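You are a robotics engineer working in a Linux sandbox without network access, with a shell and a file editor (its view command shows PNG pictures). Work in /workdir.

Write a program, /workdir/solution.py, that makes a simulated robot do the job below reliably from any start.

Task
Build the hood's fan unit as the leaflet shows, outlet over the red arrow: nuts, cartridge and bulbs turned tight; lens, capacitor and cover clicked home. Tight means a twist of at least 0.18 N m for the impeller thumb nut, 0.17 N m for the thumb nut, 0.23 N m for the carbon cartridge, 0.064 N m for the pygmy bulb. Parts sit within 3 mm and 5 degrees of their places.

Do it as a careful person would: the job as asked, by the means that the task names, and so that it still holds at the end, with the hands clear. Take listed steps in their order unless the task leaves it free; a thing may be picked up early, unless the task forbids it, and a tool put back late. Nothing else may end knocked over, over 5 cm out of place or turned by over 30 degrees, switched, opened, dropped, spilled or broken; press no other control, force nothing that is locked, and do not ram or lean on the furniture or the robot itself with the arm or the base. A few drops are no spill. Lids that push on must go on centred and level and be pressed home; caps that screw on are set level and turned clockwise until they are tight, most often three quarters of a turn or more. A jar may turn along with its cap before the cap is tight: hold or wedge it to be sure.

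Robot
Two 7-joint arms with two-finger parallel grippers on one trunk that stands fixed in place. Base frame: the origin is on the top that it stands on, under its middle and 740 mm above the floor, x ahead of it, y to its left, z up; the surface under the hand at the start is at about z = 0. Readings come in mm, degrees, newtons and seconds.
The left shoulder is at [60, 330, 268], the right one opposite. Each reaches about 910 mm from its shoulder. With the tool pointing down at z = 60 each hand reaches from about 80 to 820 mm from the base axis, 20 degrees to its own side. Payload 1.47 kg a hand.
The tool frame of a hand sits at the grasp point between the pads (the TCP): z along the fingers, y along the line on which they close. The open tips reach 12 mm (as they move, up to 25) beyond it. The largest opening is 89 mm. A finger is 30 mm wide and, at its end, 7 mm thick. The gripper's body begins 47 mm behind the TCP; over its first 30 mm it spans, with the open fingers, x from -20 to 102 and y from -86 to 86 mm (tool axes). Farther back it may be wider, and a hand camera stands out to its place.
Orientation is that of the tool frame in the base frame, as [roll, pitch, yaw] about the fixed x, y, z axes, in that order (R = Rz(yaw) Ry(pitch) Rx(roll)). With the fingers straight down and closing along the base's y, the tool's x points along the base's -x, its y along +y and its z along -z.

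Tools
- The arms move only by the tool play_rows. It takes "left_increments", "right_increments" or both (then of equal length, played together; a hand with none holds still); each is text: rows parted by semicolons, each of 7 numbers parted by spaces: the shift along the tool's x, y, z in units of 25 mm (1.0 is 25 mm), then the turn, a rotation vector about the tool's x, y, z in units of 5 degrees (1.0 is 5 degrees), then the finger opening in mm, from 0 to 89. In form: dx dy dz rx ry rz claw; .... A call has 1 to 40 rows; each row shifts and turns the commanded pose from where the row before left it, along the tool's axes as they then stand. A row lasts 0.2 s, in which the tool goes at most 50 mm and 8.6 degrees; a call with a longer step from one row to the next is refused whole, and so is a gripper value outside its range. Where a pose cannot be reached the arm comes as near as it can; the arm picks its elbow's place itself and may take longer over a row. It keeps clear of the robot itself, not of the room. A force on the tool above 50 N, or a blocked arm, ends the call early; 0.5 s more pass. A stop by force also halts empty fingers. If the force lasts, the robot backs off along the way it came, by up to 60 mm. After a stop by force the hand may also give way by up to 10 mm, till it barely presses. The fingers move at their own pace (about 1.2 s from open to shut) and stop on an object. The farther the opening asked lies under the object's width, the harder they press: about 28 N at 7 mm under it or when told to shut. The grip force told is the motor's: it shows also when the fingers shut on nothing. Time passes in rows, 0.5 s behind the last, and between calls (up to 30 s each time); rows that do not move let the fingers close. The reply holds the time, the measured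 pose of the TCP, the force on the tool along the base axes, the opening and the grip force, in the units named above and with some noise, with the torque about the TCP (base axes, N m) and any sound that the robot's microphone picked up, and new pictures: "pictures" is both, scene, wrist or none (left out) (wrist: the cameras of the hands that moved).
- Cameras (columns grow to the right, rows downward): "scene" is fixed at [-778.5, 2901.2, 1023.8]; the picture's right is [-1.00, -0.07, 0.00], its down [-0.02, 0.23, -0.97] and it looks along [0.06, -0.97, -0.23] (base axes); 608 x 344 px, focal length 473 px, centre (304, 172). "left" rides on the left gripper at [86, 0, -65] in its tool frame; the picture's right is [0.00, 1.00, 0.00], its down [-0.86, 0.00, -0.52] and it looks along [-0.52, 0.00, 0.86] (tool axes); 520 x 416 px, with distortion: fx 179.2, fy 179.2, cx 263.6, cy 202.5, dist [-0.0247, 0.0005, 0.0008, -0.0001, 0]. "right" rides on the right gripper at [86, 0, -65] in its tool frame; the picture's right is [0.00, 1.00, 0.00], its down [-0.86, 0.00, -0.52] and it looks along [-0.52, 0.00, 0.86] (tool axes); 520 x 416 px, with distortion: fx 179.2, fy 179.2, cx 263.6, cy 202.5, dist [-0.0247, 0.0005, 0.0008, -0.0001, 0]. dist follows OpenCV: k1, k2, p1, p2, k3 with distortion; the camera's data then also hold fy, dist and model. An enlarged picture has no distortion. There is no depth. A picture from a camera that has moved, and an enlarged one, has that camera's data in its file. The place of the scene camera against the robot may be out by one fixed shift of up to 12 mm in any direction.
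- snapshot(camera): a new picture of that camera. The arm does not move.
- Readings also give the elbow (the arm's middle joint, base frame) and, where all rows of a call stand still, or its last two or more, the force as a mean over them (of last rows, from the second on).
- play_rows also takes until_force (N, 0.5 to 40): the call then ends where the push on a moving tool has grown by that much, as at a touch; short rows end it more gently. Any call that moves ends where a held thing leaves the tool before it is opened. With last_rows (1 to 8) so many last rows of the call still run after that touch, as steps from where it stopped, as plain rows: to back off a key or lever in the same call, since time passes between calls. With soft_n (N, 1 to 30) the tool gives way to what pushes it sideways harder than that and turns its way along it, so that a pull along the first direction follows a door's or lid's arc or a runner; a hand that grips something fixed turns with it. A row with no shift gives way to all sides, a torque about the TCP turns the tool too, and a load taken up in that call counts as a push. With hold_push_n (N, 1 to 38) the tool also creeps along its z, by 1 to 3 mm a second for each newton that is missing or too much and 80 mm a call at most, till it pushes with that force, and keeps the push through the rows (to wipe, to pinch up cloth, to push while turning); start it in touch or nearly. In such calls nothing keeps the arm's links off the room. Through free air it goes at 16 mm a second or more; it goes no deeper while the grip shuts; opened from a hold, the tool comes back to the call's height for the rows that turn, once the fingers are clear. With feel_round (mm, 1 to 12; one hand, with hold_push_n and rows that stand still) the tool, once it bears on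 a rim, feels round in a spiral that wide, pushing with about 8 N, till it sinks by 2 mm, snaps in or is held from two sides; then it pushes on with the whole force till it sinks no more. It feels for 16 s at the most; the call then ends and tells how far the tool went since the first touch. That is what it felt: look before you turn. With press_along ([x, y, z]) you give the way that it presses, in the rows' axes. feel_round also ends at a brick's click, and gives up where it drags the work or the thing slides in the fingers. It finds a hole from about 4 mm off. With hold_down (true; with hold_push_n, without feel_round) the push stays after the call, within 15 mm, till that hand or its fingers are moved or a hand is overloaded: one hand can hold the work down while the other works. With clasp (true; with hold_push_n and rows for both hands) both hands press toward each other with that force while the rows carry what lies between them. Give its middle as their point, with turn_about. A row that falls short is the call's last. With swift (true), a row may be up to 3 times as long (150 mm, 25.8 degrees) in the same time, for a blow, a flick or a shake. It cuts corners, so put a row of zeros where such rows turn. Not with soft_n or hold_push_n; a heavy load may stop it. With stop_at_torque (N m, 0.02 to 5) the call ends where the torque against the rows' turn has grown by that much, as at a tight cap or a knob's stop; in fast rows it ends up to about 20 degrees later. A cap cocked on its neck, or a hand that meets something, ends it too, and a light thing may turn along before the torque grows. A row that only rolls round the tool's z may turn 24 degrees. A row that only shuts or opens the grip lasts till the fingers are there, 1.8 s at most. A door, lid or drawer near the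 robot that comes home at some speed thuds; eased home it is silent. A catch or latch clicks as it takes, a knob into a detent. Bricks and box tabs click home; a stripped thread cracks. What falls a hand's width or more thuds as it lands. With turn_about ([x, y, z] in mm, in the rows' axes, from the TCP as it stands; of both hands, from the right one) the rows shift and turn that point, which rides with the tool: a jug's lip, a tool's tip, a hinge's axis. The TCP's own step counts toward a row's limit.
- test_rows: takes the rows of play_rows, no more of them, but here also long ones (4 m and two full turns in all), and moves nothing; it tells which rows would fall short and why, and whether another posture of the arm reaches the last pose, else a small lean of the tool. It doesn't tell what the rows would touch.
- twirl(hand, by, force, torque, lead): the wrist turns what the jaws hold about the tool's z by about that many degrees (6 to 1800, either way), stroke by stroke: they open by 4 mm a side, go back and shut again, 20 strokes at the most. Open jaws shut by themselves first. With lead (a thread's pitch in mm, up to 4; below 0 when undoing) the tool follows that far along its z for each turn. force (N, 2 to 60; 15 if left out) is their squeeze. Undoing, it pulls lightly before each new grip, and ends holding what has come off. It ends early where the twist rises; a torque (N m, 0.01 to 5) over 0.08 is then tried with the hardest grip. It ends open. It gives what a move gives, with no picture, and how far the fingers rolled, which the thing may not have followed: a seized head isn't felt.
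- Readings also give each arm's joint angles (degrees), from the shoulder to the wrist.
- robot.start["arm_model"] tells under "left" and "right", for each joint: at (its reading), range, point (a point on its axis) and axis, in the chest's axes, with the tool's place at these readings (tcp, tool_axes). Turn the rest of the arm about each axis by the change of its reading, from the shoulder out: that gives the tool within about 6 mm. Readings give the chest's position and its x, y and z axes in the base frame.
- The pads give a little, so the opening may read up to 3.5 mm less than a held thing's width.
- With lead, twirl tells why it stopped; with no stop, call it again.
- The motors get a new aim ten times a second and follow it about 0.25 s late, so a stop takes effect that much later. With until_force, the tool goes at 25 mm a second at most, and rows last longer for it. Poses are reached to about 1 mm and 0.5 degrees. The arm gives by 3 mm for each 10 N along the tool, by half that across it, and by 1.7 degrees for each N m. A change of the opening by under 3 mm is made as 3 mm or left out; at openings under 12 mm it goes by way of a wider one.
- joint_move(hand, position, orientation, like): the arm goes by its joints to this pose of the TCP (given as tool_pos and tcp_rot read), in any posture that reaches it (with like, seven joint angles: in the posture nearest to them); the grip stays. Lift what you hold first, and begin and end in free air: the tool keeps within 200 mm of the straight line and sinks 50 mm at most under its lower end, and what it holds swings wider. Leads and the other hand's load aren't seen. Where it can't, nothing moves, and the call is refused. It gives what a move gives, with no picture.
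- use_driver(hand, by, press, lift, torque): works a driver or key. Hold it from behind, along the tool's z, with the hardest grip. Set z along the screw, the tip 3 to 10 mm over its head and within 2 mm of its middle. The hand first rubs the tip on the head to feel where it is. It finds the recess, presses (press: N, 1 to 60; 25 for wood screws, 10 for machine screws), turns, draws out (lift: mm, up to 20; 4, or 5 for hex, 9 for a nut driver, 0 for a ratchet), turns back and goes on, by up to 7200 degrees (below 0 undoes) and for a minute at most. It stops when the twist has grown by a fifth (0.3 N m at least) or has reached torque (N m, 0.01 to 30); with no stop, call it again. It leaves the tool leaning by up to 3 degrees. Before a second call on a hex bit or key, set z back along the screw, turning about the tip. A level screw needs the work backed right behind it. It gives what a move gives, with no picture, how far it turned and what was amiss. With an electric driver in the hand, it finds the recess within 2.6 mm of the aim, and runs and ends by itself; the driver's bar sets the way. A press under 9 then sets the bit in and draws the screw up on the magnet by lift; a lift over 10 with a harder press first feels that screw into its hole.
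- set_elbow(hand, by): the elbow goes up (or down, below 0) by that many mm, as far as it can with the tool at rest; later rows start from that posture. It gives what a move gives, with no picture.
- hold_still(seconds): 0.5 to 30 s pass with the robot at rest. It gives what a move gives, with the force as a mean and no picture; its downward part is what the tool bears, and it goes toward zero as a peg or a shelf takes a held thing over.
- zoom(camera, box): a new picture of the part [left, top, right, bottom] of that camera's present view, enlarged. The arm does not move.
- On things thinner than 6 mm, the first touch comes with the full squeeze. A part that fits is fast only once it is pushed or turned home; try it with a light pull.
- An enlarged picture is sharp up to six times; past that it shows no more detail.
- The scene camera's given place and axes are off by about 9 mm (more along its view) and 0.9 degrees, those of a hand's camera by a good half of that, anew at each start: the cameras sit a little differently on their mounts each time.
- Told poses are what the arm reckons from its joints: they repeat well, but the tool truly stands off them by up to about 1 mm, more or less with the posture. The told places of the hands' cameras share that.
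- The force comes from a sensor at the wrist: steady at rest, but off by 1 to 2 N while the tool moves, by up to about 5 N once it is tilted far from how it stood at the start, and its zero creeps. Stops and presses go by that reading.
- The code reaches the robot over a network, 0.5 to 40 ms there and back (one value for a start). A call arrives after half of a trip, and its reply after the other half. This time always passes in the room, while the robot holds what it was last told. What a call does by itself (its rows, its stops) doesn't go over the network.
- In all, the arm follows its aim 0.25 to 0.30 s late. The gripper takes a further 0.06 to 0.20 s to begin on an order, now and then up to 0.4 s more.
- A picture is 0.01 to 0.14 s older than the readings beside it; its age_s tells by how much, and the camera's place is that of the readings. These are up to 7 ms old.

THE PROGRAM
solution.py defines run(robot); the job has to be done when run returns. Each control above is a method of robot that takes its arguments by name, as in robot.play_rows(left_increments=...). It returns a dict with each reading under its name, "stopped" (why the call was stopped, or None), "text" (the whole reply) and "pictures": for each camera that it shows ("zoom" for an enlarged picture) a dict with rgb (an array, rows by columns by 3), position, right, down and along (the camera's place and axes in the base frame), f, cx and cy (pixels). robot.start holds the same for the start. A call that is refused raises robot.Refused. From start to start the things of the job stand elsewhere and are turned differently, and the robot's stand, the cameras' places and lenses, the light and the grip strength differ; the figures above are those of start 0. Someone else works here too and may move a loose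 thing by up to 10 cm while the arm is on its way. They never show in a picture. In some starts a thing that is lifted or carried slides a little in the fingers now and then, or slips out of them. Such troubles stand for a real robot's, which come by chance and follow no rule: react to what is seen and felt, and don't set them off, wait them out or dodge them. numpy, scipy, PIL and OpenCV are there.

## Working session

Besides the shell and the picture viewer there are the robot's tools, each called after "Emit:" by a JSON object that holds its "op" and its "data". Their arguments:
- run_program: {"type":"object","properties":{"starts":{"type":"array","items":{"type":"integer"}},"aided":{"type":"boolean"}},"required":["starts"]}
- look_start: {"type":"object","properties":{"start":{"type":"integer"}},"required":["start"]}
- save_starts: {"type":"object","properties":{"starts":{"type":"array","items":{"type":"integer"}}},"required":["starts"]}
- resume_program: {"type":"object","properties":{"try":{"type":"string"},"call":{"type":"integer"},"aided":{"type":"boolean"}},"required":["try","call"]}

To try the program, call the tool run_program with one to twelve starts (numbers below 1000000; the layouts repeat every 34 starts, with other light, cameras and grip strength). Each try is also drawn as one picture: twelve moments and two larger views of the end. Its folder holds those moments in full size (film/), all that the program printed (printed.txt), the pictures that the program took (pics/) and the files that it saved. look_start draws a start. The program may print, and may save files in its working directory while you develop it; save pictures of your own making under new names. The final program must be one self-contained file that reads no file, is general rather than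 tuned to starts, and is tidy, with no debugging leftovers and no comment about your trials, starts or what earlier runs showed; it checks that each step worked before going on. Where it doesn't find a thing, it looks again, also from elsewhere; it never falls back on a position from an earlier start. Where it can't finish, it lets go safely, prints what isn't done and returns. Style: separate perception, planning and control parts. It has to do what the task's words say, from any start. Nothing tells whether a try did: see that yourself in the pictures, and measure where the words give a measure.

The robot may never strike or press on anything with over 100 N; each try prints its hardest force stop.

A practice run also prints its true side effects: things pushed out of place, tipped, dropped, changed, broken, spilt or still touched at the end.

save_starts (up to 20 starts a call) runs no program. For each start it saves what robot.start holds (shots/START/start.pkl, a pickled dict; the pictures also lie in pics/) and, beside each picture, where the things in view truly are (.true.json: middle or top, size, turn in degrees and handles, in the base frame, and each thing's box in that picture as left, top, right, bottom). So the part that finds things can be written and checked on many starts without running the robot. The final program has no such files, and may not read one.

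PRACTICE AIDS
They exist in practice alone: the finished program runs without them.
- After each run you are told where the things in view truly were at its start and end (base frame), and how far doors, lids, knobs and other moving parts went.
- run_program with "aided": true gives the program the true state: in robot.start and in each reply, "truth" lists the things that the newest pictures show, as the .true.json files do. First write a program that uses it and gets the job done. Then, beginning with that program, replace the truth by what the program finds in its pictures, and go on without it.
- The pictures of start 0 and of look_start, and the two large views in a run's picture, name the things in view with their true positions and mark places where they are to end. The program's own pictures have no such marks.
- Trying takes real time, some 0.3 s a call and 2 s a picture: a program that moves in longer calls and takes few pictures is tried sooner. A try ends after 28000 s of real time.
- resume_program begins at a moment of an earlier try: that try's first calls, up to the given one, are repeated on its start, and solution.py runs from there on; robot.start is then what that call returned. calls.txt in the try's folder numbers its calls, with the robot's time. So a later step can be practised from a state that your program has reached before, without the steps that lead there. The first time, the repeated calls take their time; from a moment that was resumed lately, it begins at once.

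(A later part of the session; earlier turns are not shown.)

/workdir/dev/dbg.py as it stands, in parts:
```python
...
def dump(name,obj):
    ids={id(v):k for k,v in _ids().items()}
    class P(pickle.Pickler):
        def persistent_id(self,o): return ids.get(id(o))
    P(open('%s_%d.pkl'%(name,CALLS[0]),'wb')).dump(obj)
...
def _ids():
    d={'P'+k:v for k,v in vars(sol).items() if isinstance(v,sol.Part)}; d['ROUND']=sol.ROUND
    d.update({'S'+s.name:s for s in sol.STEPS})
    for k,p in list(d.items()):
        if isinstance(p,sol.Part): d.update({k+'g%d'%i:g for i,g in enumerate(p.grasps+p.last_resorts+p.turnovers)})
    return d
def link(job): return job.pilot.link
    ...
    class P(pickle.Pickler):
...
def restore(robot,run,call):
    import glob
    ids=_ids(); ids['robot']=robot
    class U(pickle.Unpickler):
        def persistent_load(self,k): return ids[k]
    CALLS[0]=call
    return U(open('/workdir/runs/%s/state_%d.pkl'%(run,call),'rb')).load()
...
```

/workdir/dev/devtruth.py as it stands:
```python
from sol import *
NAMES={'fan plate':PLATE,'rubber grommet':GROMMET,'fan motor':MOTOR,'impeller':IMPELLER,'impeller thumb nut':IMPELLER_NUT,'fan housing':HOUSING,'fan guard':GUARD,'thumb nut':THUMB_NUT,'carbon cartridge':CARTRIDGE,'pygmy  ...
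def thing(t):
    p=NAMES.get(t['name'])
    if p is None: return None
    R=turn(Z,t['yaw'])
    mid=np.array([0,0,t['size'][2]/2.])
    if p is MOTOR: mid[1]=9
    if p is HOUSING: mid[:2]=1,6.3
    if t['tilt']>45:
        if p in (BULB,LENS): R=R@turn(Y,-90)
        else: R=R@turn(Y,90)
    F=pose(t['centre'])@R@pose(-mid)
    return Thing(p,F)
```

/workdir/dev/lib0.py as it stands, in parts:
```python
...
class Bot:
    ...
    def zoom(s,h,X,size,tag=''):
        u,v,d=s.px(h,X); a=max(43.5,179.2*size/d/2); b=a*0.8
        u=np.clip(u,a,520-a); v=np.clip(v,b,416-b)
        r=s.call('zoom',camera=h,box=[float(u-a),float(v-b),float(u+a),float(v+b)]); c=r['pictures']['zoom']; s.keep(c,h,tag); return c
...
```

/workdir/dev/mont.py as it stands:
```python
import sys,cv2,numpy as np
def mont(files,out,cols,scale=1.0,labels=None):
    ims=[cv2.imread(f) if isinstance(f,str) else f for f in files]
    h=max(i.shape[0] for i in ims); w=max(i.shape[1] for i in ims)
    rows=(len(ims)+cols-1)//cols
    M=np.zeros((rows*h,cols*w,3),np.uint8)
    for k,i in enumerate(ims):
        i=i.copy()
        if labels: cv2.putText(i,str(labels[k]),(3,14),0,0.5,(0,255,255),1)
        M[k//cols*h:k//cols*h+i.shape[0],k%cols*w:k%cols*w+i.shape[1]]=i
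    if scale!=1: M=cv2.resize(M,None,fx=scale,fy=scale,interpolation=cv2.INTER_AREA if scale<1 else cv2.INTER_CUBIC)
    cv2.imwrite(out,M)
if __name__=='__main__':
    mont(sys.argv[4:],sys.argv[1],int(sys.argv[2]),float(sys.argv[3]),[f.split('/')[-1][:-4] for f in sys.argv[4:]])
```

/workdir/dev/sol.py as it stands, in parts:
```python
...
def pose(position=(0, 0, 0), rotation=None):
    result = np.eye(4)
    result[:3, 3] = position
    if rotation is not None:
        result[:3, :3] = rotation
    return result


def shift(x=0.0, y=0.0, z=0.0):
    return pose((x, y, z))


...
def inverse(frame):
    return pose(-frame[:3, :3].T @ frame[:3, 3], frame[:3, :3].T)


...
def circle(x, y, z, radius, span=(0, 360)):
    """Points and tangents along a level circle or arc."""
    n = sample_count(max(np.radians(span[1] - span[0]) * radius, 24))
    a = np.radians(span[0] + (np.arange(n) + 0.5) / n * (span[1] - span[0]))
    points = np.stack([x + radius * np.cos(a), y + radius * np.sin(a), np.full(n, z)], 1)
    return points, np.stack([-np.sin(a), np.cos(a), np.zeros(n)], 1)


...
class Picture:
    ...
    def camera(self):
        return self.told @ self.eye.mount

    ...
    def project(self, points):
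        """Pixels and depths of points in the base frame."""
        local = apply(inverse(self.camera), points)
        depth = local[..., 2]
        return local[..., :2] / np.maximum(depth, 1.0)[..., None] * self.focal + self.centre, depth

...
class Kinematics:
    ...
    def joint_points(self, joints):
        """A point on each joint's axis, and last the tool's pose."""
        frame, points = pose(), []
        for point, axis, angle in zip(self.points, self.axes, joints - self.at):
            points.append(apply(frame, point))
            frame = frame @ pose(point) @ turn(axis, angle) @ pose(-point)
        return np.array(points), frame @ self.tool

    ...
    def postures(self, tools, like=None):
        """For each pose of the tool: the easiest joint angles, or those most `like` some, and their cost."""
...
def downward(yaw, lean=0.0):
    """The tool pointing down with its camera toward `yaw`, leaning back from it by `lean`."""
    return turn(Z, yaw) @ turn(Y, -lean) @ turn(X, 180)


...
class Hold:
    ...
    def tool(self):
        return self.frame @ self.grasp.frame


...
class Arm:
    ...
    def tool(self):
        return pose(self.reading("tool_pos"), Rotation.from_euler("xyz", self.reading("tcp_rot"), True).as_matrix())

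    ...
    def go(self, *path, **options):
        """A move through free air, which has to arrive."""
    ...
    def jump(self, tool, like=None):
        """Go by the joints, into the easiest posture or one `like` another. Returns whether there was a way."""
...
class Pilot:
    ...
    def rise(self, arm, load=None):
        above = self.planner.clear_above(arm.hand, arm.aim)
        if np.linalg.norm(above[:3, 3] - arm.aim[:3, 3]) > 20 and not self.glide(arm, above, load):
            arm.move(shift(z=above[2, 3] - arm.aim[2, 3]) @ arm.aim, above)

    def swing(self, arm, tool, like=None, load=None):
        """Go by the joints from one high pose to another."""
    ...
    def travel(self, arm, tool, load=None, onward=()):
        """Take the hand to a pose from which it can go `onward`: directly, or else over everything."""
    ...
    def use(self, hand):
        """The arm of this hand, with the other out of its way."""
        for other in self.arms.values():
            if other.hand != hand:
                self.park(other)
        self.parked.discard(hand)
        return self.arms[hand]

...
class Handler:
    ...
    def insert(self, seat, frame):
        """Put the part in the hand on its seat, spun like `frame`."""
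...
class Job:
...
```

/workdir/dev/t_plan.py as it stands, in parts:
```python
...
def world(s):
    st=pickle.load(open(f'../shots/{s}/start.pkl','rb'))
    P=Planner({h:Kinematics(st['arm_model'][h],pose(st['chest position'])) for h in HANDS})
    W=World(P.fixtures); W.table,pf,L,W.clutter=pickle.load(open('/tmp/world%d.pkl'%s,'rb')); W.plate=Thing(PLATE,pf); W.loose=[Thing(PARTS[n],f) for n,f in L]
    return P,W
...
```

```bash
cd /workdir && sed -n '/^class Chart/,/^def /p' src/c_perception.py; sed -n '/^class World/,$p' src/c_perception.py; grep -n "WORK_AREA\|NEIGHBOURHOOD" src/*.py
```

```text
class Chart:
    """The table from above: which share of the pictures shows a colour at each cell and height.

    `table` and `region` are pairs of corners. Neither the room beyond the table counts, nor the known things
    where they rise above `floor`, the height at which parts are sought.
    """

    def __init__(self, pictures, table, region=None, floor=0.0):
        self.pictures, self.table, self.floor, self.border = pictures, np.array(table, float), floor, 90
        low, high = np.clip(table if region is None else region, *table)
        self.corner = low - self.border * CELL
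        self.size = ((high - low) / CELL).astype(int) + 2 * self.border + 1
        self.masks = [picture.uncovered(picture.blinds, floor) for picture in pictures]
        self.known, self.counts = [], {}

    def add(self, things):
        self.masks = [mask & picture.uncovered(things, self.floor + 3)
                      for picture, mask in zip(self.pictures, self.masks)]
        self.known, self.counts = [*self.known, *things], {}

    def places(self, cells):
        return self.corner + CELL * np.asarray(cells)

    def cells(self, places):
        return np.round((places[..., :2] - self.corner) / CELL).astype(int).clip(0, self.size - 1)

    def count(self, colour, storey):
        """The colour's share at each cell; for "any", whether the cell is seen."""
        if (colour, storey) not in self.counts:
            total, seen, height = np.zeros(self.size, np.float32), np.zeros(self.size, np.float32), storey * STOREY
            for picture, mask in zip(self.pictures, self.masks):
                eye = picture.camera[:3, 3]
                view = picture.meet(picture.size * [[0, 0], [0, 1], [1, 0], [1, 1]], height)
                table = self.table + (eye[:2] - self.table) * height / eye[2]
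                low, high = self.cells(np.clip([view.min(0)[:2], view.max(0)[:2]], *table))
                if (high > low).all() and eye[2] > height + 20:
                    lens = np.c_[np.diag([picture.focal, picture.focal, 0])[:, :2], [*picture.centre, 1]]
                    plane = np.c_[CELL * np.eye(4)[:, [1, 0]], [*self.places(low), height, 1]]
                    for sums, image in ((total, picture.colours[colour] & mask), (seen, mask)):
                        sums[low[0]:high[0], low[1]:high[1]] += cv2.warpPerspective(
                            image, lens @ inverse(picture.camera)[:3] @ plane, tuple((high - low)[::-1]),
                            flags=cv2.INTER_LINEAR | cv2.WARP_INVERSE_MAP)
            self.counts[colour, storey] = np.float16(total / np.maximum(seen, 255))
        return self.counts[colour, storey]

    def shares(self, colour, points, cells):
        """The colour's share at each of the points, as seen from each of the cells."""
        offsets = np.round(points[:, :2] / CELL).astype(int) @ [self.size[1], 1]
        storeys = np.round(points[:, 2] / STOREY).astype(int)
        return np.array([self.count(colour, storey).take(cells + offset) for offset, storey in zip(offsets, storeys)],
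                        np.float32)

    def wooden_top(self):
        """Two corners of the largest stretch of wood."""
        wood = ndimage.binary_opening(self.count("wood", 0) > 0.5, iterations=3)
        labels = ndimage.label(wood)[0]
        cells = np.argwhere(labels == np.bincount(labels[wood]).argmax())
        return self.places([cells.min(0) + 2, cells.max(0) - 2])

    def guesses(self, part, rest, count):
        """The poses at which the colours best match a part in this rest, with their scores."""
        def shown(colour, points, unseen):
            return self.shares(colour, points, live) + unseen * (1 - self.shares("any", points, live))

        inside, rim, ring = template(part, rest)
        main, reach = next(iter(inside)), np.linalg.norm(ring[:, :2], axis=1).max()
        stride = 1 + int(reach / 130)
        grid = np.stack(np.meshgrid(*(np.arange(self.border, size - self.border, stride) for size in self.size)), -1)
        cells = grid.reshape(-1, 2) @ [self.size[1], 1]
        span = 360 / (len(part.symmetry) if abs(part.spills[rest][2, 2]) > 0.99 else 1)
        found = []
        for yaw in np.arange(0, span, np.clip(np.degrees(4.5 / reach), 2, 15)):
            frame = shift(z=self.floor) @ turn(Z, yaw)
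            live = cells[self.shares(main, apply(frame, inside[main][-5:]), cells).mean(0) > 0.3]
            shares = [shown(colour, apply(frame, points), 0.2).mean(0) for colour, points in inside.items()]
            score = np.prod(shares, 0) ** (1 / len(shares))
            live, score = live[score > 0.3], score[score > 0.3]
            if self.floor:
                score *= shown("edge", apply(frame, rim), 0.3).mean(0)
            else:
                bare = np.max([shown("table", apply(frame, ring * [1, 1, up]), 0.75) for up in (0, 1)], 0)
                score *= bare.mean(0) ** 2
            places = self.places(np.transpose(np.divmod(live, self.size[1])))
            found.append(np.c_[score, places, np.full(len(live), yaw)])
        found, best = np.concatenate(found), []
        while len(best) < count and len(found):
            score, x, y, yaw = found[found[:, 0].argmax()]
            best.append((score, shift(x, y, self.floor) @ turn(Z, yaw) @ part.spills[rest], (x, y)))
            few_here = sum(math.dist((x, y), entry[2]) < reach for entry in best) < 4
            turned = (np.abs(wrap(found[:, 3] - yaw, span)) > 35) & few_here
            found = found[(np.hypot(found[:, 1] - x, found[:, 2] - y) > 0.8 * reach) | turned]
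        return [entry[:2] for entry in best]


def overlap(first, second):
class World:
    def __init__(self, fixtures):
        self.fixtures, self.table = fixtures, np.array([(-150, -900), (850, 1100)])
        self.plate, self.loose, self.clutter = None, [], np.empty((0, 3))
        self.mounted = {}   # for each seat, the part's pose in the plate's frame

    def assembly(self):
        mounted = [Thing(seat.part, self.plate.frame @ frame) for seat, frame in self.mounted.items()]
        return [self.plate, *mounted] if self.plate else []

    def mount(self, thing, seat):
        """Count a part as fitted."""
        spin = heading(thing.frame[:2, 0]) - heading((self.plate.frame @ seat.frame)[:2, 0])
        self.loose.remove(thing)
        self.mounted[seat] = seat.frame @ turn(Z, spin)

    def things(self, *without):
        return [thing for thing in (*self.assembly(), *self.loose, *self.fixtures) if thing not in without]

    def room(self, *without):
        return Room(np.concatenate([self.clutter, *(thing.surface() for thing in self.things(*without))]))

    def missing(self):
        """The parts of the stock whose place isn't known, with their number."""
        return Counter({part: count for group in STOCK for part, count in group.items()}) - Counter(
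            thing.part for thing in self.things())

    def find_plate(self, pictures):
        self.table = Chart(pictures, self.table).wooden_top()
        found = sightings(Chart(pictures, self.table, self.table + [[150], [-150]]), PLATE)
        log("plate sighted", [(round(m, 2), t.middle.round()) for m, t in found[:2]])
        self.plate = found[0][1] if found else None

    def fit_mount(self, close, distant):
        """Fit a camera's mount and the plate to each other. Returns whether they fit well.

        The close pictures share one axis, so it takes the distant ones to tell how both are turned about it.
        """
        plate = self.plate
        for pictures, freedom, spreads in ((close + distant, 7 * LEVEL + 3 * YAW, (10, 10, 8, 8, *COARSE)),
                                           (close, [3, 3, 0, 0.1, 0.1, 0], CLOSE)):
            fit = fit_edges(pictures, [plate], plate.frame, freedom, spreads, mount_freedom=MOUNT_FREEDOM)
            plate.frame = fit.motion @ plate.frame
            log("mount", close[0].eye.mount[:3, 3], rotation_vector(close[0].eye.mount), fit.support, plate.frame[:3, 3], heading(plate.frame[:2, 0]))
        return fit.support > 0.5

    def follow_plate(self, pictures):
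        """Search for the plate if it isn't seen in its place, and take over its pose if it has moved."""
        def match(frame):
            self.plate.frame = frame
            fit = fit_edges(pictures, self.assembly(), frame, 5 * LEVEL + 3 * YAW, (9, 8, *SEARCH), self.loose)
            log("plate match", (fit.motion @ frame - before)[:2, 3], fit.support, fit.points)
            return fit.support, fit.motion @ frame

        before = self.plate.frame
        matches = [match(before)]
        if matches[0][0] < 0.6:
            chart = Chart(pictures, self.table, before[:2, 3] + [[-130], [130]])
            matches += [match(thing.frame) for _, thing in sightings(chart, PLATE)[:3]]
        support, frame = max(matches, key=lambda entry: entry[0])
        moved = np.linalg.norm(apply(frame, PLATE.shape.surface) - apply(before, PLATE.shape.surface), axis=1).max()
        self.plate.frame = frame if support > 0.45 and moved > 3.5 else before

    def find_on_guide(self, pictures, thing, seat):
        """Measure how a part sits on its guide, straight or else askew. Returns whether it is there."""
        goal, best = self.plate.frame @ seat.frame, (0.0, None)
        goal = goal @ turn(Z, heading(thing.frame[:2, 0]) - heading(goal[:2, 0]))
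        straight = [0.5, 0.5, 2.5, 0, 0, 0], CLOSE, 0.0
        askew = [4, 4, 4, 5, 5, 4 * (thing.part.symmetry is not ROUND)], WIDE, 0.2
        for heights, (freedom, spreads, handicap) in ((np.arange(0, seat.entry + 3, 4), straight), ((3, 9, 16), askew)):
            for height in heights if best[0] < 0.75 else ():
                guess = Thing(thing.part, shift(z=height) @ goal)
                fit = fit_edges(pictures, [guess], pose(guess.middle), freedom, spreads, self.things(thing))
                log("on guide", height, (fit.motion @ guess.frame - goal)[:3, 3], rotation_vector(fit.motion), fit.support, fit.points)
                if fit.support - handicap > best[0] + 0.05:
                    best = fit.support - handicap, fit.motion @ guess.frame
                if best[0] > 0.75:
                    break
        if best[0] > 0.45:
            thing.frame = best[1]
        return best[0] > 0.45

    def find_in_hand(self, picture, thing, tool):
        """Measure how a part sits between the fingers: as it was taken, or else slid and turned."""
        def match(frame, pivot, freedom, spreads, handicap=0.0):
            fit = fit_edges([picture], [Thing(thing.part, frame)], pivot, freedom, spreads, self.things(thing))
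            change = inverse(tool) @ fit.motion @ frame @ inverse(thing.frame) @ tool  # log
            log("in hand", change[:3, 3], rotation_vector(change), fit.support, fit.points)
            return fit.support - handicap, fit.motion @ frame

        matches = [match(thing.frame, tool, [0.7, 0.3, 1.5, 0.7, 2.5, 0.7], CLOSE)]
        if matches[0][0] < 0.66:
            plumb = pose(tool[:3, 3]) @ turn(Z, heading(tool[:2, 1]) - 90)
            freedom = [min(thing.part.shape.reach / 22, 4), 0.4, 6, 1, 10, 3]
            tipped = [plumb @ turn(Y, pitch) @ inverse(plumb) @ thing.frame for pitch in (0, -8, 8)]
            spun = [thing.frame @ turn(Z, spin) for spin in (-6, 6) if thing.part.symmetry is not ROUND]
            for frame in tipped + spun:
                matches.append(match(frame, plumb, freedom, WIDE, 0.1))
                if matches[-1][0] > 0.7:
                    break
        support, frame = max(matches, key=lambda entry: entry[0])
        if support > 0.4:
            thing.frame = frame

    def confirm(self, pictures, thing, doubt, spreads):
        """Refine a thing's place. Returns whether it is there, or None if the pictures don't tell."""
        others, before = self.things(thing), thing.frame
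        fit = locate(pictures, thing, doubt, spreads, others)
        bare = colour_share(pictures, "wood", thing, others)
        log("confirm", thing.part.name, (thing.frame - before)[:2, 3], fit.support, fit.points, bare)
        there = None if bare is None else bool(fit.support > 0.36 + 0.15 * bare)
        if not there:
            thing.frame = before
        return there

    def review(self, pictures, place=None):
        """Forget the things that have gone, and search for those that are missing: round a place, or everywhere."""
        middle, reach = (self.plate.middle, WORK_AREA) if place is None else (place, NEIGHBOURHOOD)
        for thing in [thing for thing in self.loose if np.abs(thing.middle - middle)[:2].max() < reach]:
            if self.confirm(pictures, thing, 4, SEARCH) is False:
                self.loose.remove(thing)
        chart = Chart(pictures, self.table, middle[:2] + [[-reach], [reach]])
        chart.add(self.things())
        for group in STOCK:
            missing, found = self.missing(), []
            seen = [entry for part in group if part in missing for entry in sightings(chart, part, missing[part])]
            log("sighted", [(t.part.name, round(float(m), 2), *t.middle[:2].round().tolist()) for m, t in seen if m > 0.2])
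            for merit, thing in sorted(seen, key=lambda entry: -entry[0]):
                if (merit > CONVINCING and thing.part in self.missing()
                        and not any(overlap(thing, other) for other in found)):
                    found.append(thing)
                    self.loose.append(thing)
            chart.add(found)
        if place is None:
            self.clutter = self.unexplained(chart)

    def leads(self, pictures, part, place, reach):
        """Where round a place a fallen part may lie, any way up and on anything: for each likely spot, its trials."""
        others, trials, leads = self.things(), [], []
        for floor in FLOORS:
            chart = Chart(pictures, self.table, place[:2] + [[-reach], [reach]], floor)
            chart.add(others)
            for rest in range(len(part.spills)):
                frames = [frame for _, frame in chart.guesses(part, rest, 6)]
                frames = [frame for frame in frames if unsteadiness(Thing(part, frame), others) < 0.45]
                trials += [trial(pictures, part, frame, others, leeway) for frame in frames[:2] for leeway in (0, 5)]
        trials = best_first(trials)
        while trials and trials[0].merit > CONVINCING:
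            spot = trials[0].thing.middle
            near = [math.dist(entry.thing.middle, spot) < 10 + part.shape.reach / 2 for entry in trials]
            leads.append(list(itertools.compress(trials, near)))
            trials = list(itertools.compress(trials, np.logical_not(near)))
        log("leads", [(round(float(l[0].merit), 2), l[0].thing.middle.round().tolist(), round(float(angle_between(l[0].thing.frame[:3, 2], Z))), len(l)) for l in leads[:6]])
        return leads

    def examine(self, pictures, lead):
        """The best trial in closer pictures: of those in a lead and, if they leave doubt, of all ways to lie there."""
        def best(*starts):
            return best_first(trial(pictures, part, frame, others, leeway) for frame, leeway in starts)[0]

        part, others = lead[0].thing.part, self.things()
        found = best(*((entry.thing.frame, entry.leeway) for entry in lead[:16]))
        log("examined", len(pictures), found.merit, found.thing.middle, angle_between(found.thing.frame[:3, 2], Z), found.leeway)
        if found.merit < CERTAIN:
            frames = [turn(Z, yaw) @ spill for spill in part.spills for yaw in range(0, 360, 45)]
            frames = [pose(found.thing.middle - apply(frame, part.shape.middle)) @ frame for frame in frames]
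            found = best((found.thing.frame, found.leeway), *((frame, 5) for frame in frames))
            log("examined anew", found.merit, found.thing.middle, angle_between(found.thing.frame[:3, 2], Z), found.leeway)
        if part.symmetry is not ROUND and found.leeway:
            angles = np.arange(0, 360 / len(part.symmetry), 15)
            found = best(*((found.thing.frame @ turn(Z, angle), 3) for angle in angles))
            log("examined spun", found.merit, found.thing.middle, angle_between(found.thing.frame[:3, 2], Z), found.leeway)
        return found

    def unexplained(self, chart):
        """Points that stand for what is on the table but isn't known."""
        odd = ndimage.binary_opening(chart.count("any", 2) - chart.count("table", 2) > 0.7, np.ones((2, 2)))
        places = chart.places(2 * np.argwhere(odd[::2, ::2]))
        known = cKDTree(np.concatenate([thing.surface()[:, :2] for thing in self.things()]))
        on_table = (np.clip(places, *(self.table + [[25], [-25]])) == places).all(1)
        places = places[on_table & (known.query(places)[0] > 22)]
        return np.concatenate([np.c_[places, np.full(len(places), z)] for z in np.arange(CLUTTER_HEIGHT, 0, -14)])
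src/c_perception.py:442:WORK_AREA = 625.0        # how far from the plate parts are sought
src/c_perception.py:443:NEIGHBOURHOOD = 200.0    # how far from its last place a part is sought first
src/c_perception.py:565:        middle, reach = (self.plate.middle, WORK_AREA) if place is None else (place, NEIGHBOURHOOD)
src/h_job.py:166:            self.seek(pictures, part, place, NEIGHBOURHOOD + part.shape.reach)
src/h_job.py:172:                    self.seek(pictures, part, self.world.plate.middle, WORK_AREA)
```

```bash
cd /workdir && cat > dev/t_x.py <<'EOF'
import sys; sys.path.insert(0,'/workdir/dev')
from dbg import *
import dbg, glob
from sol import *
def load(f):
    ids=dbg._ids()
    class U(pickle.Unpickler):
        def persistent_load(self,k): return ids.get(k)
    return U(open(f,'rb')).load()
if __name__=='__main__':
    for d in sorted(glob.glob('runs/051_*'))+sorted(glob.glob('runs/049_*')):
        f=sorted(glob.glob(d+'/state_*.pkl'))[0]; print(d,load(f).world.table.round().tolist())
    W,pics,place,part,_=load('runs/051_start343/fall_214.pkl')
    print(place)
    ims=[]
    for i,p in enumerate(pics):
        uv=p.project(np.array([[-54,554,36.]]))[0][0]
        print(i,p.camera[:3,3],uv)
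        im=(255*(p.rgb[...,::-1]/255.)**0.7).astype(np.uint8).copy()
        cv2.circle(im,(int(uv[0]),int(uv[1])),40,(0,255,0),1)
        cv2.imwrite('v/f%02d.png'%i,im[::-1,::-1])
EOF
OMP_NUM_THREADS=1 timeout 200 python dev/t_x.py; python dev/mont.py v/a.png 4 0.6 v/f0[0-9].png v/f1[01].png
```

```text
runs/051_start340 [[-60.0, -894.0], [768.0, 900.0]]
runs/051_start341 [[-57.0, -894.0], [789.0, 399.0]]
runs/051_start342 [[-54.0, -894.0], [783.0, 408.0]]
runs/051_start343 [[-57.0, -894.0], [780.0, 894.0]]
runs/051_start344 [[-60.0, -894.0], [777.0, 507.0]]
runs/051_start345 [[-66.0, -894.0], [771.0, 606.0]]
runs/051_start346 [[-63.0, -894.0], [783.0, 495.0]]
runs/051_start347 [[-60.0, -894.0], [786.0, 510.0]]
runs/051_start348 [[-63.0, -894.0], [771.0, 507.0]]
runs/051_start363 [[-123.0, -894.0], [726.0, 855.0]]
runs/051_start367 [[-66.0, -894.0], [768.0, 1002.0]]
runs/051_start372 [[-57.0, -894.0], [780.0, 414.0]]
runs/049_start294 [[-60.0, -894.0], [762.0, 699.0]]
runs/049_start295 [[-117.0, -894.0], [741.0, 861.0]]
runs/049_start296 [[-57.0, -894.0], [780.0, 408.0]]
runs/049_start297 [[-63.0, -894.0], [792.0, 603.0]]
runs/049_start298 [[-75.0, -894.0], [774.0, 1005.0]]
runs/049_start299 [[-51.0, -894.0], [786.0, 1002.0]]
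runs/049_start300 [[-69.0, -894.0], [807.0, 498.0]]
runs/049_start301 [[-60.0, -894.0], [771.0, 408.0]]
runs/049_start303 [[-60.0, -894.0], [786.0, 897.0]]
runs/049_start304 [[-60.0, -894.0], [774.0, 414.0]]
[ 73.98 488.13 181.15]
0 [-23.26 551.51 375.66] [544.74 253.29]
1 [-23.26 551.51 375.66] [ 553.77 -168.01]
2 [-23.16 551.51 375.66] [ 38.81 253.26]
3 [-23.16 551.61 375.66] [  33.68 -168.21]
4 [114.64 586.51 375.68] [674.35 526.74]
5 [114.64 586.61 375.68] [691.55 122.47]
6 [114.64 586.61 375.58] [168.17 526.56]
7 [114.65 586.61 375.58] [171.38 122.6 ]
8 [-21.47 417.91 375.15] [655.64 485.02]
9 [-21.47 417.91 375.15] [671.66  78.22]
10 [-21.47 417.91 375.15] [149.57 484.96]
11 [-21.57 418.01 375.15] [151.52  78.35]
```

View /workdir/v/a.png

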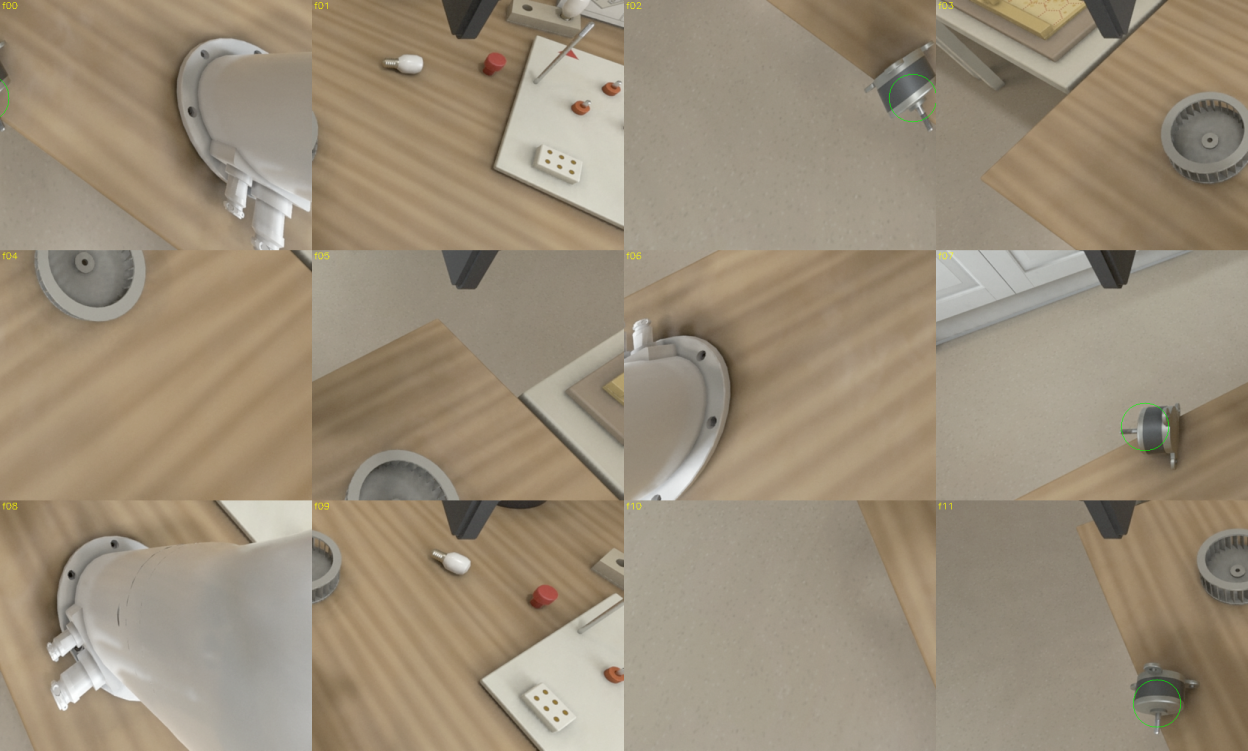

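```bash
cd /workdir && cat > dev/t_y.py <<'EOF'
import sys,re; sys.path.insert(0,'/workdir/dev')
from t_x import *
for d in sorted(glob.glob('runs/04[3-9]_*')+glob.glob('runs/05[1-9]_*')):
    if not os.path.exists(d+'/log.txt'): continue
    L=open(d+'/log.txt').read().split('\n')
    falls=sorted(int(re.findall(r'fall_(\d+)',f)[0]) for f in glob.glob(d+'/fall_*.pkl'))
    for i,l in enumerate(L):
        if '!!!!' in l and ('left the tool' in l or 'slipped' in l):
            c=int(l[1:].split()[0]); n=[f for f in falls if f>c]
            if not n: continue
            try: W,pics,place,part,_=load(d+'/fall_%d.pkl'%n[0])
            except Exception as e: continue
            ex=[x for x in L[i:i+60] if 'examined' in x][:1]
            g=[x for x in L[max(i-12,0):i] if 'gripped' in x]
            m=re.findall(r'\[([-\d. ]+)\] ([\d.]+)',ex[0].split(']',1)[1]) if ex else None
            p=np.array(m[0][0].split(),float) if m else np.zeros(3)
            print(d[5:],c,part.name,re.findall(r'row \d+',l),'at',place.round(),'moved',round(math.dist(p[:2],place[:2])),'z',p[2].round(),'tilt',m and m[0][1][:4])
EOF
OMP_NUM_THREADS=1 timeout 500 python dev/t_y.py
```

```text
048_start289 748 capacitor ['row 5'] at [490.  34. 139.] moved 71 z 12.0 tilt 90.0
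048_start289 854 lens ['row 5'] at [ 613. -235.  150.] moved 39 z 25.0 tilt 90.0
048_start292 432 thumb nut ['row 15'] at [310. 118. 159.] moved 71 z 20.0 tilt 0.0
048_start292 869 capacitor ['row 13'] at [513. -98.  71.] moved 80 z 12.0 tilt 90.0
048_start293 771 capacitor [] at [309. -41.  42.] moved 3 z 12.0 tilt 90.0
048_start293 825 capacitor [] at [312. -42.  42.] moved 3 z 12.0 tilt 90.0
048_start306 368 guard [] at [303.   9.  40.] moved 1 z 10.0 tilt 0.0
048_start306 446 thumb nut [] at [60. 81. 34.] moved 2 z 11.0 tilt 2.49
049_start304 207 motor [] at [327.  -6.  60.] moved 22 z 30.0 tilt 0.0
051_start340 416 guard ['row 7'] at [300.  78. 161.] moved 44 z 17.0 tilt 3.42
051_start340 500 thumb nut ['row 21'] at [127. 179. 253.] moved 13 z 8.0 tilt 0.0
051_start340 739 thumb nut ['row 20'] at [320.  15. 148.] moved 33 z 8.0 tilt 0.0
051_start341 210 impeller ['row 9'] at [322. -32. 158.] moved 64 z 18.0 tilt 0.0
051_start341 503 thumb nut ['row 8'] at [ 323. -540.  138.] moved 11 z 12.0 tilt 90.0
051_start343 178 motor ['row 5'] at [ 74. 488. 181.] moved 449 z 60.0 tilt 90.0
051_start345 160 grommet ['row 7'] at [319.  -4.  69.] moved 74 z 16.0 tilt 0.0
051_start345 230 grommet ['row 17'] at [339.   9.  49.] moved 22 z 16.0 tilt 0.0
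051_start347 102 grommet ['row 17'] at [387. -51. 144.] moved 26 z 16.0 tilt 0.0
051_start363 758 cover ['row 2'] at [205. 345.  41.] moved 5 z 25.0 tilt 1.02
051_start372 637 cartridge ['row 4'] at [ 265. -215.  169.] moved 14 z 126.0 tilt 0.0
```

```bash
cd /workdir && ls runs/051_start341/state_*.pkl | tr '\n' ' '; sed -n 556,566p runs/051_start341/calls.txt; cat > solution.py <<'EOF'
import sys; sys.path.insert(0,'/workdir/dev')
from dbg import *
from sol import *
import glob
def run(robot):
    c=sorted(int(f.split('_')[-1][:-4]) for f in glob.glob('/workdir/runs/051_start341/state_*.pkl'))
    job=restore(robot,'051_start341',[x for x in c if x<562][-1])
    L=link(job); L.readings=robot.start
    a=job.pilot.arms['right']; a.aim=a.tool; a.grip=15
    K=a.kinematics
    print(a.tool,a.joints,K.limits.T,K.postures([a.tool]),job.pilot.arms['left'].tool[:3,3])
    for x,y in ((330,560),(400,200)):
        d=shift(x,-y,340)@downward(-45)
        g=K.postures([d])[0][0]
        print(g,K.postures([d],a.joints)[0][0])
        for s in np.linspace(0,1,7): t=K.joint_points(a.joints+s*(g-a.joints))[1]; print(t[:3,3],t[:3,2])
EOF
```

```text
runs/051_start341/state_118.pkl runs/051_start341/state_145.pkl runs/051_start341/state_168.pkl runs/051_start341/state_193.pkl runs/051_start341/state_274.pkl runs/051_start341/state_349.pkl runs/051_start341/state_374.pkl runs/051_start341/state_396.pkl runs/051_start341/state_491.pkl runs/051_start341/state_746.pkl runs/051_start341/state_779.pkl runs/051_start341/state_859.pkl runs/051_start341/state_90.pkl runs/051_start341/state_923.pkl runs/051_start341/state_957.pkl runs/051_start341/state_996.pkl 556 829.5 s play_rows
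557 831.1 s play_rows
558 831.1 s zoom
559 833.1 s play_rows
560 833.3 s test_rows
561 833.4 s test_rows
562 835.9 s play_rows
563 836.2 s test_rows
564 837.6 s play_rows
565 838.2 s test_rows
566 838.6 s test_rows
```

Emit:
{"op": "resume_program", "data": {"try": "051_start341", "call": 562}}

```text
start 341: the program ran to its end; ended at 795 s after 0 calls; force stops 1, the hardest at 50 N; side effects: none; picture: runs/052_start341/film.png
truly, at the start (base frame, mm): fan plate middle [337.0, -220.0, 60.0], turned -91.0 degrees; rubber grommet middle [285.0, 229.0, 5.0], turned 49.0 degrees; rubber grommet middle [191.0, -14.0, 5.0], turned 149.0 degrees; rubber grommet middle [274.0, 281.0, 5.0], turned -23.0 degrees; fan motor middle [328.0, -8.0, 30.0], turned -89.0 degrees; impeller middle [287.0, 136.0, 18.0], turned -83.0 degrees; fan housing middle [474.0, 75.0, 45.0], turned -90.0 degrees; fan guard middle [302.0, -493.0, 11.0], turned -91.0 degrees; impeller thumb nut middle [98.0, 10.0, 14.0], turned -136.0 degrees; thumb nut middle [69.0, -501.0, 9.0], turned 49.0 degrees; thumb nut middle [299.0, -684.0, 9.0], turned -148.0 degrees; carbon cartridge middle [474.0, -468.0, 20.0], turned -163.0 degrees; pygmy bulb middle [524.0, -197.0, 13.0], turned 13.0 degrees; pygmy bulb middle [606.0, 30.0, 13.0], turned 12.0 degrees; lamp lens middle [657.0, -587.0, 25.0], turned -143.0 degrees; capacitor middle [516.0, -349.0, 12.0], turned 64.0 degrees
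truly, at the end (base frame, mm): fan plate middle [337.0, -220.0, 60.0], turned -91.0 degrees; rubber grommet middle [349.0, -144.0, 17.0], turned 8.0 degrees; rubber grommet middle [402.0, -176.0, 17.0], turned -87.0 degrees; rubber grommet middle [348.0, -206.0, 17.0], turned 146.0 degrees; fan motor middle [361.0, -183.0, 62.0], turned 144.0 degrees; impeller middle [303.0, 29.0, 18.0], turned -104.0 degrees; fan housing middle [474.0, 75.0, 45.0], turned -90.0 degrees; fan guard middle [302.0, -493.0, 11.0], turned -91.0 degrees; impeller thumb nut middle [233.0, -44.0, 13.0], turned -162.0 degrees; thumb nut middle [69.0, -501.0, 9.0], turned 49.0 degrees; thumb nut middle [299.0, -684.0, 9.0], turned -148.0 degrees; carbon cartridge middle [474.0, -468.0, 20.0], turned -163.0 degrees; pygmy bulb middle [524.0, -197.0, 13.0], turned 13.0 degrees; pygmy bulb middle [606.0, 30.0, 13.0], turned 12.0 degrees; lamp lens middle [657.0, -587.0, 25.0], turned -143.0 degrees; capacitor middle [516.0, -349.0, 12.0], turned 64.0 degrees
[[ -0.21  -0.97  -0.12 173.3 ]
 [ -0.96   0.18   0.22  20.5 ]
 [ -0.19   0.16  -0.97 307.2 ]
 [  0.     0.     0.     1.  ]] [ 21.6 -36.   33.2 132.2  33.2  75.9 144.5] [[-175. -116. -175.   -3. -175.    0. -175.]
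 [ 175.  118.  175.  181.  175.  178.  175.]] (array([[ 39.95, -31.12,  20.14, 133.1 ,  24.14,  70.86, 152.5 ]]), array([0.32])) [ 324.3 -151.2  310.5]
[-39.06 -24.02  -1.09 121.88  -0.45  82.13   5.  ] [  2.25 -29.76 -32.25 121.34 -15.43  84.66  20.  ]
[173.85  20.11 306.79] [-0.12  0.22 -0.97]
[270.49 -36.54 319.55] [-0.05  0.21 -0.98]
[ 347.05 -120.32  329.11] [ 0.    0.19 -0.98]
[ 395.5  -224.49  335.59] [ 0.04  0.15 -0.99]
[ 410.04 -339.87  339.27] [ 0.06  0.09 -0.99]
[ 387.93 -455.55  340.56] [ 0.04  0.04 -1.  ]
[ 329.98 -559.97  339.98] [-0. -0. -1.]
[ 17.86 -22.24   2.47 120.42   0.94  81.8   65.  ] [ 17.86 -22.24   2.47 120.42   0.94  81.8   65.  ]
[173.85  20.11 306.79] [-0.12  0.22 -0.97]
[216.46  -2.41 318.86] [-0.09  0.2  -0.98]
[258.62 -30.69 328.02] [-0.06  0.18 -0.98]
[299.2  -64.78 334.4 ] [-0.04  0.15 -0.99]
[ 337.04 -104.57  338.25] [-0.02  0.11 -0.99]
[ 370.99 -149.8   339.95] [-0.    0.06 -1.  ]
[ 399.96 -200.    339.99] [-0. -0. -1.]
```

```bash
cd /workdir && cat > dev/t_z.py <<'EOF'
import sys,re,json; sys.path.insert(0,'/workdir/dev')
from t_x import *
job=load('runs/051_start341/state_491.pkl')
fs=sorted(glob.glob('runs/051_start341/pics/*zoom.json'),key=lambda f:int(os.path.basename(f).split('_')[0]))
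K=job.planner.kinematics['right']
for f in fs:
    j=json.load(open(f)); n=int(os.path.basename(f).split('_')[0])
    if 570<n<680 and j['position'][1]<-400 and j['position'][2]<300:
        cam=pose(j['position'],np.array([j['right'],j['down'],j['along']]).T); t=cam@inverse(CAMERA)
        print(n,t[:3,3],t[:3,2],t[:3,0],*K.postures([t]))
        pickle.dump(t,open('v/t%d.pkl'%n,'wb'))
EOF
OMP_NUM_THREADS=1 timeout 500 python dev/t_z.py; awk -F'[][ ]' '$2>=594 && $2<=680' runs/051_start341/log.txt | grep "==\|set down"
```

```text
597 [ 376.13 -513.19  148.17] [ 0.  0. -1.] [-0.5   0.87  0.  ] [[ -28.7   -13.59   -1.46  145.31   -0.24   48.29 -150.  ]] [0.]
600 [ 305.54 -535.1   147.6 ] [ 0. -0. -1.] [-0.5  -0.86  0.  ] [[-40.69 -23.28   0.84 153.79   0.38  49.33  80.  ]] [0.]
603 [ 359.27 -581.93  147.25] [-0.  0. -1.] [ 0.87  0.5  -0.  ] [[-40.52  -8.36   0.47 140.3   -0.06  48.25 -70.  ]] [0.]
606 [ 315.16 -528.97  116.48] [ 0.58 -0.29 -0.76] [-0.69  0.34 -0.64] [[-57.75 -33.14  33.95 172.67 111.77  15.89  77.5 ]] [4.2]
609 [ 316.32 -529.49   56.89] [ 0.58 -0.28 -0.76] [-0.69  0.33 -0.65] [[-62.37 -12.53  28.26 166.05 145.15  18.53  30.  ]] [3.14]
612 [ 316.43 -529.68   30.62] [ 0.58 -0.28 -0.76] [-0.69  0.32 -0.65] [[-60.02  -4.13  21.46 164.43 153.91  22.31  15.  ]] [3.]
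675 [ 287.06 -491.82   70.48] [-0.66 -0.39 -0.64] [-0.57 -0.31  0.76] [[ 28.68  14.08 -39.76 140.56 -25.18  69.27 155.  ]] [0.48]
[601 866] set down -1.998
[650 926] == thumb nut 2 right 0 1.202 0.002 True
```

```bash
cd /workdir && cat > solution.py <<'EOF'
import sys; sys.path.insert(0,'/workdir/dev')
from dbg import *
from sol import *
def run(robot):
    job=Job(robot); P=job.pilot
    T={n:pickle.load(open('/workdir/v/t%d.pkl'%n,'rb')) for n in (603,606,609,612)}
    print(robot.start['arm_model']['right']['range'])
    a=P.use('right'); K=a.kinematics
    P.swing(a,shift(z=140)@T[603]); a.go(T[603]); print(a.joints)
    P.travel(a,T[606],onward=[T[612]]); print(a.joints)
    a.go(shift(z=15)@T[609]); print(a.joints)
    P.rise(a); print(a.tool,a.joints)
    d=shift(330,-560,340)@downward(-45)
    g=K.postures([d])[0][0]
    for s in np.linspace(0,1,7): t=K.joint_points(a.joints+s*(g-a.joints))[1]; print(t[:3,3],t[:3,2])
    print(a.jump(d),a.joints)
EOF
```

```text
(no output)
```

Emit:
{"op": "run_program", "data": {"starts": [341], "aided": true}}

```text
start 341: the program ran to its end; ended at 27 s after 9 calls; force stops 0; side effects: none; picture: runs/053_start341/film.png
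truly, at the start (base frame, mm): fan plate middle [337.0, -220.0, 60.0], turned -91.0 degrees; rubber grommet middle [285.0, 229.0, 5.0], turned 49.0 degrees; rubber grommet middle [191.0, -14.0, 5.0], turned 149.0 degrees; rubber grommet middle [274.0, 281.0, 5.0], turned -23.0 degrees; fan motor middle [328.0, -8.0, 30.0], turned -89.0 degrees; impeller middle [287.0, 136.0, 18.0], turned -83.0 degrees; fan housing middle [474.0, 75.0, 45.0], turned -90.0 degrees; fan guard middle [302.0, -493.0, 11.0], turned -91.0 degrees; impeller thumb nut middle [98.0, 10.0, 14.0], turned -136.0 degrees; thumb nut middle [69.0, -501.0, 9.0], turned 49.0 degrees; thumb nut middle [299.0, -684.0, 9.0], turned -148.0 degrees; carbon cartridge middle [474.0, -468.0, 20.0], turned -163.0 degrees; pygmy bulb middle [524.0, -197.0, 13.0], turned 13.0 degrees; pygmy bulb middle [606.0, 30.0, 13.0], turned 12.0 degrees; lamp lens middle [657.0, -587.0, 25.0], turned -143.0 degrees; capacitor middle [516.0, -349.0, 12.0], turned 64.0 degrees
truly, at the end (base frame, mm): fan plate middle [337.0, -220.0, 60.0], turned -91.0 degrees; rubber grommet middle [285.0, 229.0, 5.0], turned 49.0 degrees; rubber grommet middle [191.0, -14.0, 5.0], turned 149.0 degrees; rubber grommet middle [274.0, 281.0, 5.0], turned -23.0 degrees; fan motor middle [328.0, -8.0, 30.0], turned -89.0 degrees; impeller middle [287.0, 136.0, 18.0], turned -83.0 degrees; fan housing middle [474.0, 75.0, 45.0], turned -90.0 degrees; fan guard middle [302.0, -493.0, 11.0], turned -91.0 degrees; impeller thumb nut middle [98.0, 10.0, 14.0], turned -136.0 degrees; thumb nut middle [69.0, -501.0, 9.0], turned 49.0 degrees; thumb nut middle [299.0, -684.0, 9.0], turned -148.0 degrees; carbon cartridge middle [474.0,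 -468.0, 20.0], turned -163.0 degrees; pygmy bulb middle [524.0, -197.0, 13.0], turned 13.0 degrees; pygmy bulb middle [606.0, 30.0, 13.0], turned 12.0 degrees; lamp lens middle [657.0, -587.0, 25.0], turned -143.0 degrees; capacitor middle [516.0, -349.0, 12.0], turned 64.0 degrees
[[-175.0, 175.0], [-116.0, 118.0], [-175.0, 175.0], [-3.0, 181.0], [-175.0, 175.0], [-95.0, 178.0], [-175.0, 175.0]]
[0 0] swing 1
[1 6] swing 1
[-35.1  -8.4  -5.  140.3  -0.9  48.3 -69.4]
[-40.4 -27.9  14.2 169.9 118.9   6.9  63.9]
[-58.  -16.9  26.  167.  139.6  16.2  38.2]
[[  -0.69    0.43    0.58  316.3 ]
 [   0.33    0.9    -0.28 -529.9 ]
 [  -0.65   -0.     -0.76  290.3 ]
 [   0.      0.      0.      1.  ]] [ 18.6 -49.7 -30.3 143.7 134.3 -47.7  36.6]
[ 316.17 -530.01  289.75] [ 0.58 -0.28 -0.76]
[ 388.07 -603.07  401.71] [ 0.81 -0.44 -0.39]
[ 441.73 -602.49  504.25] [ 0.94 -0.32 -0.14]
[ 482.2  -555.88  536.55] [ 0.98 -0.08 -0.18]
[ 491.07 -517.38  487.5 ] [ 0.87  0.08 -0.49]
[ 441.77 -521.23  400.09] [ 0.53  0.08 -0.85]
[ 329.98 -559.97  339.98] [-0. -0. -1.]
True [-37.5 -24.   -2.2 121.9  -0.9  82.2   5.5]
```

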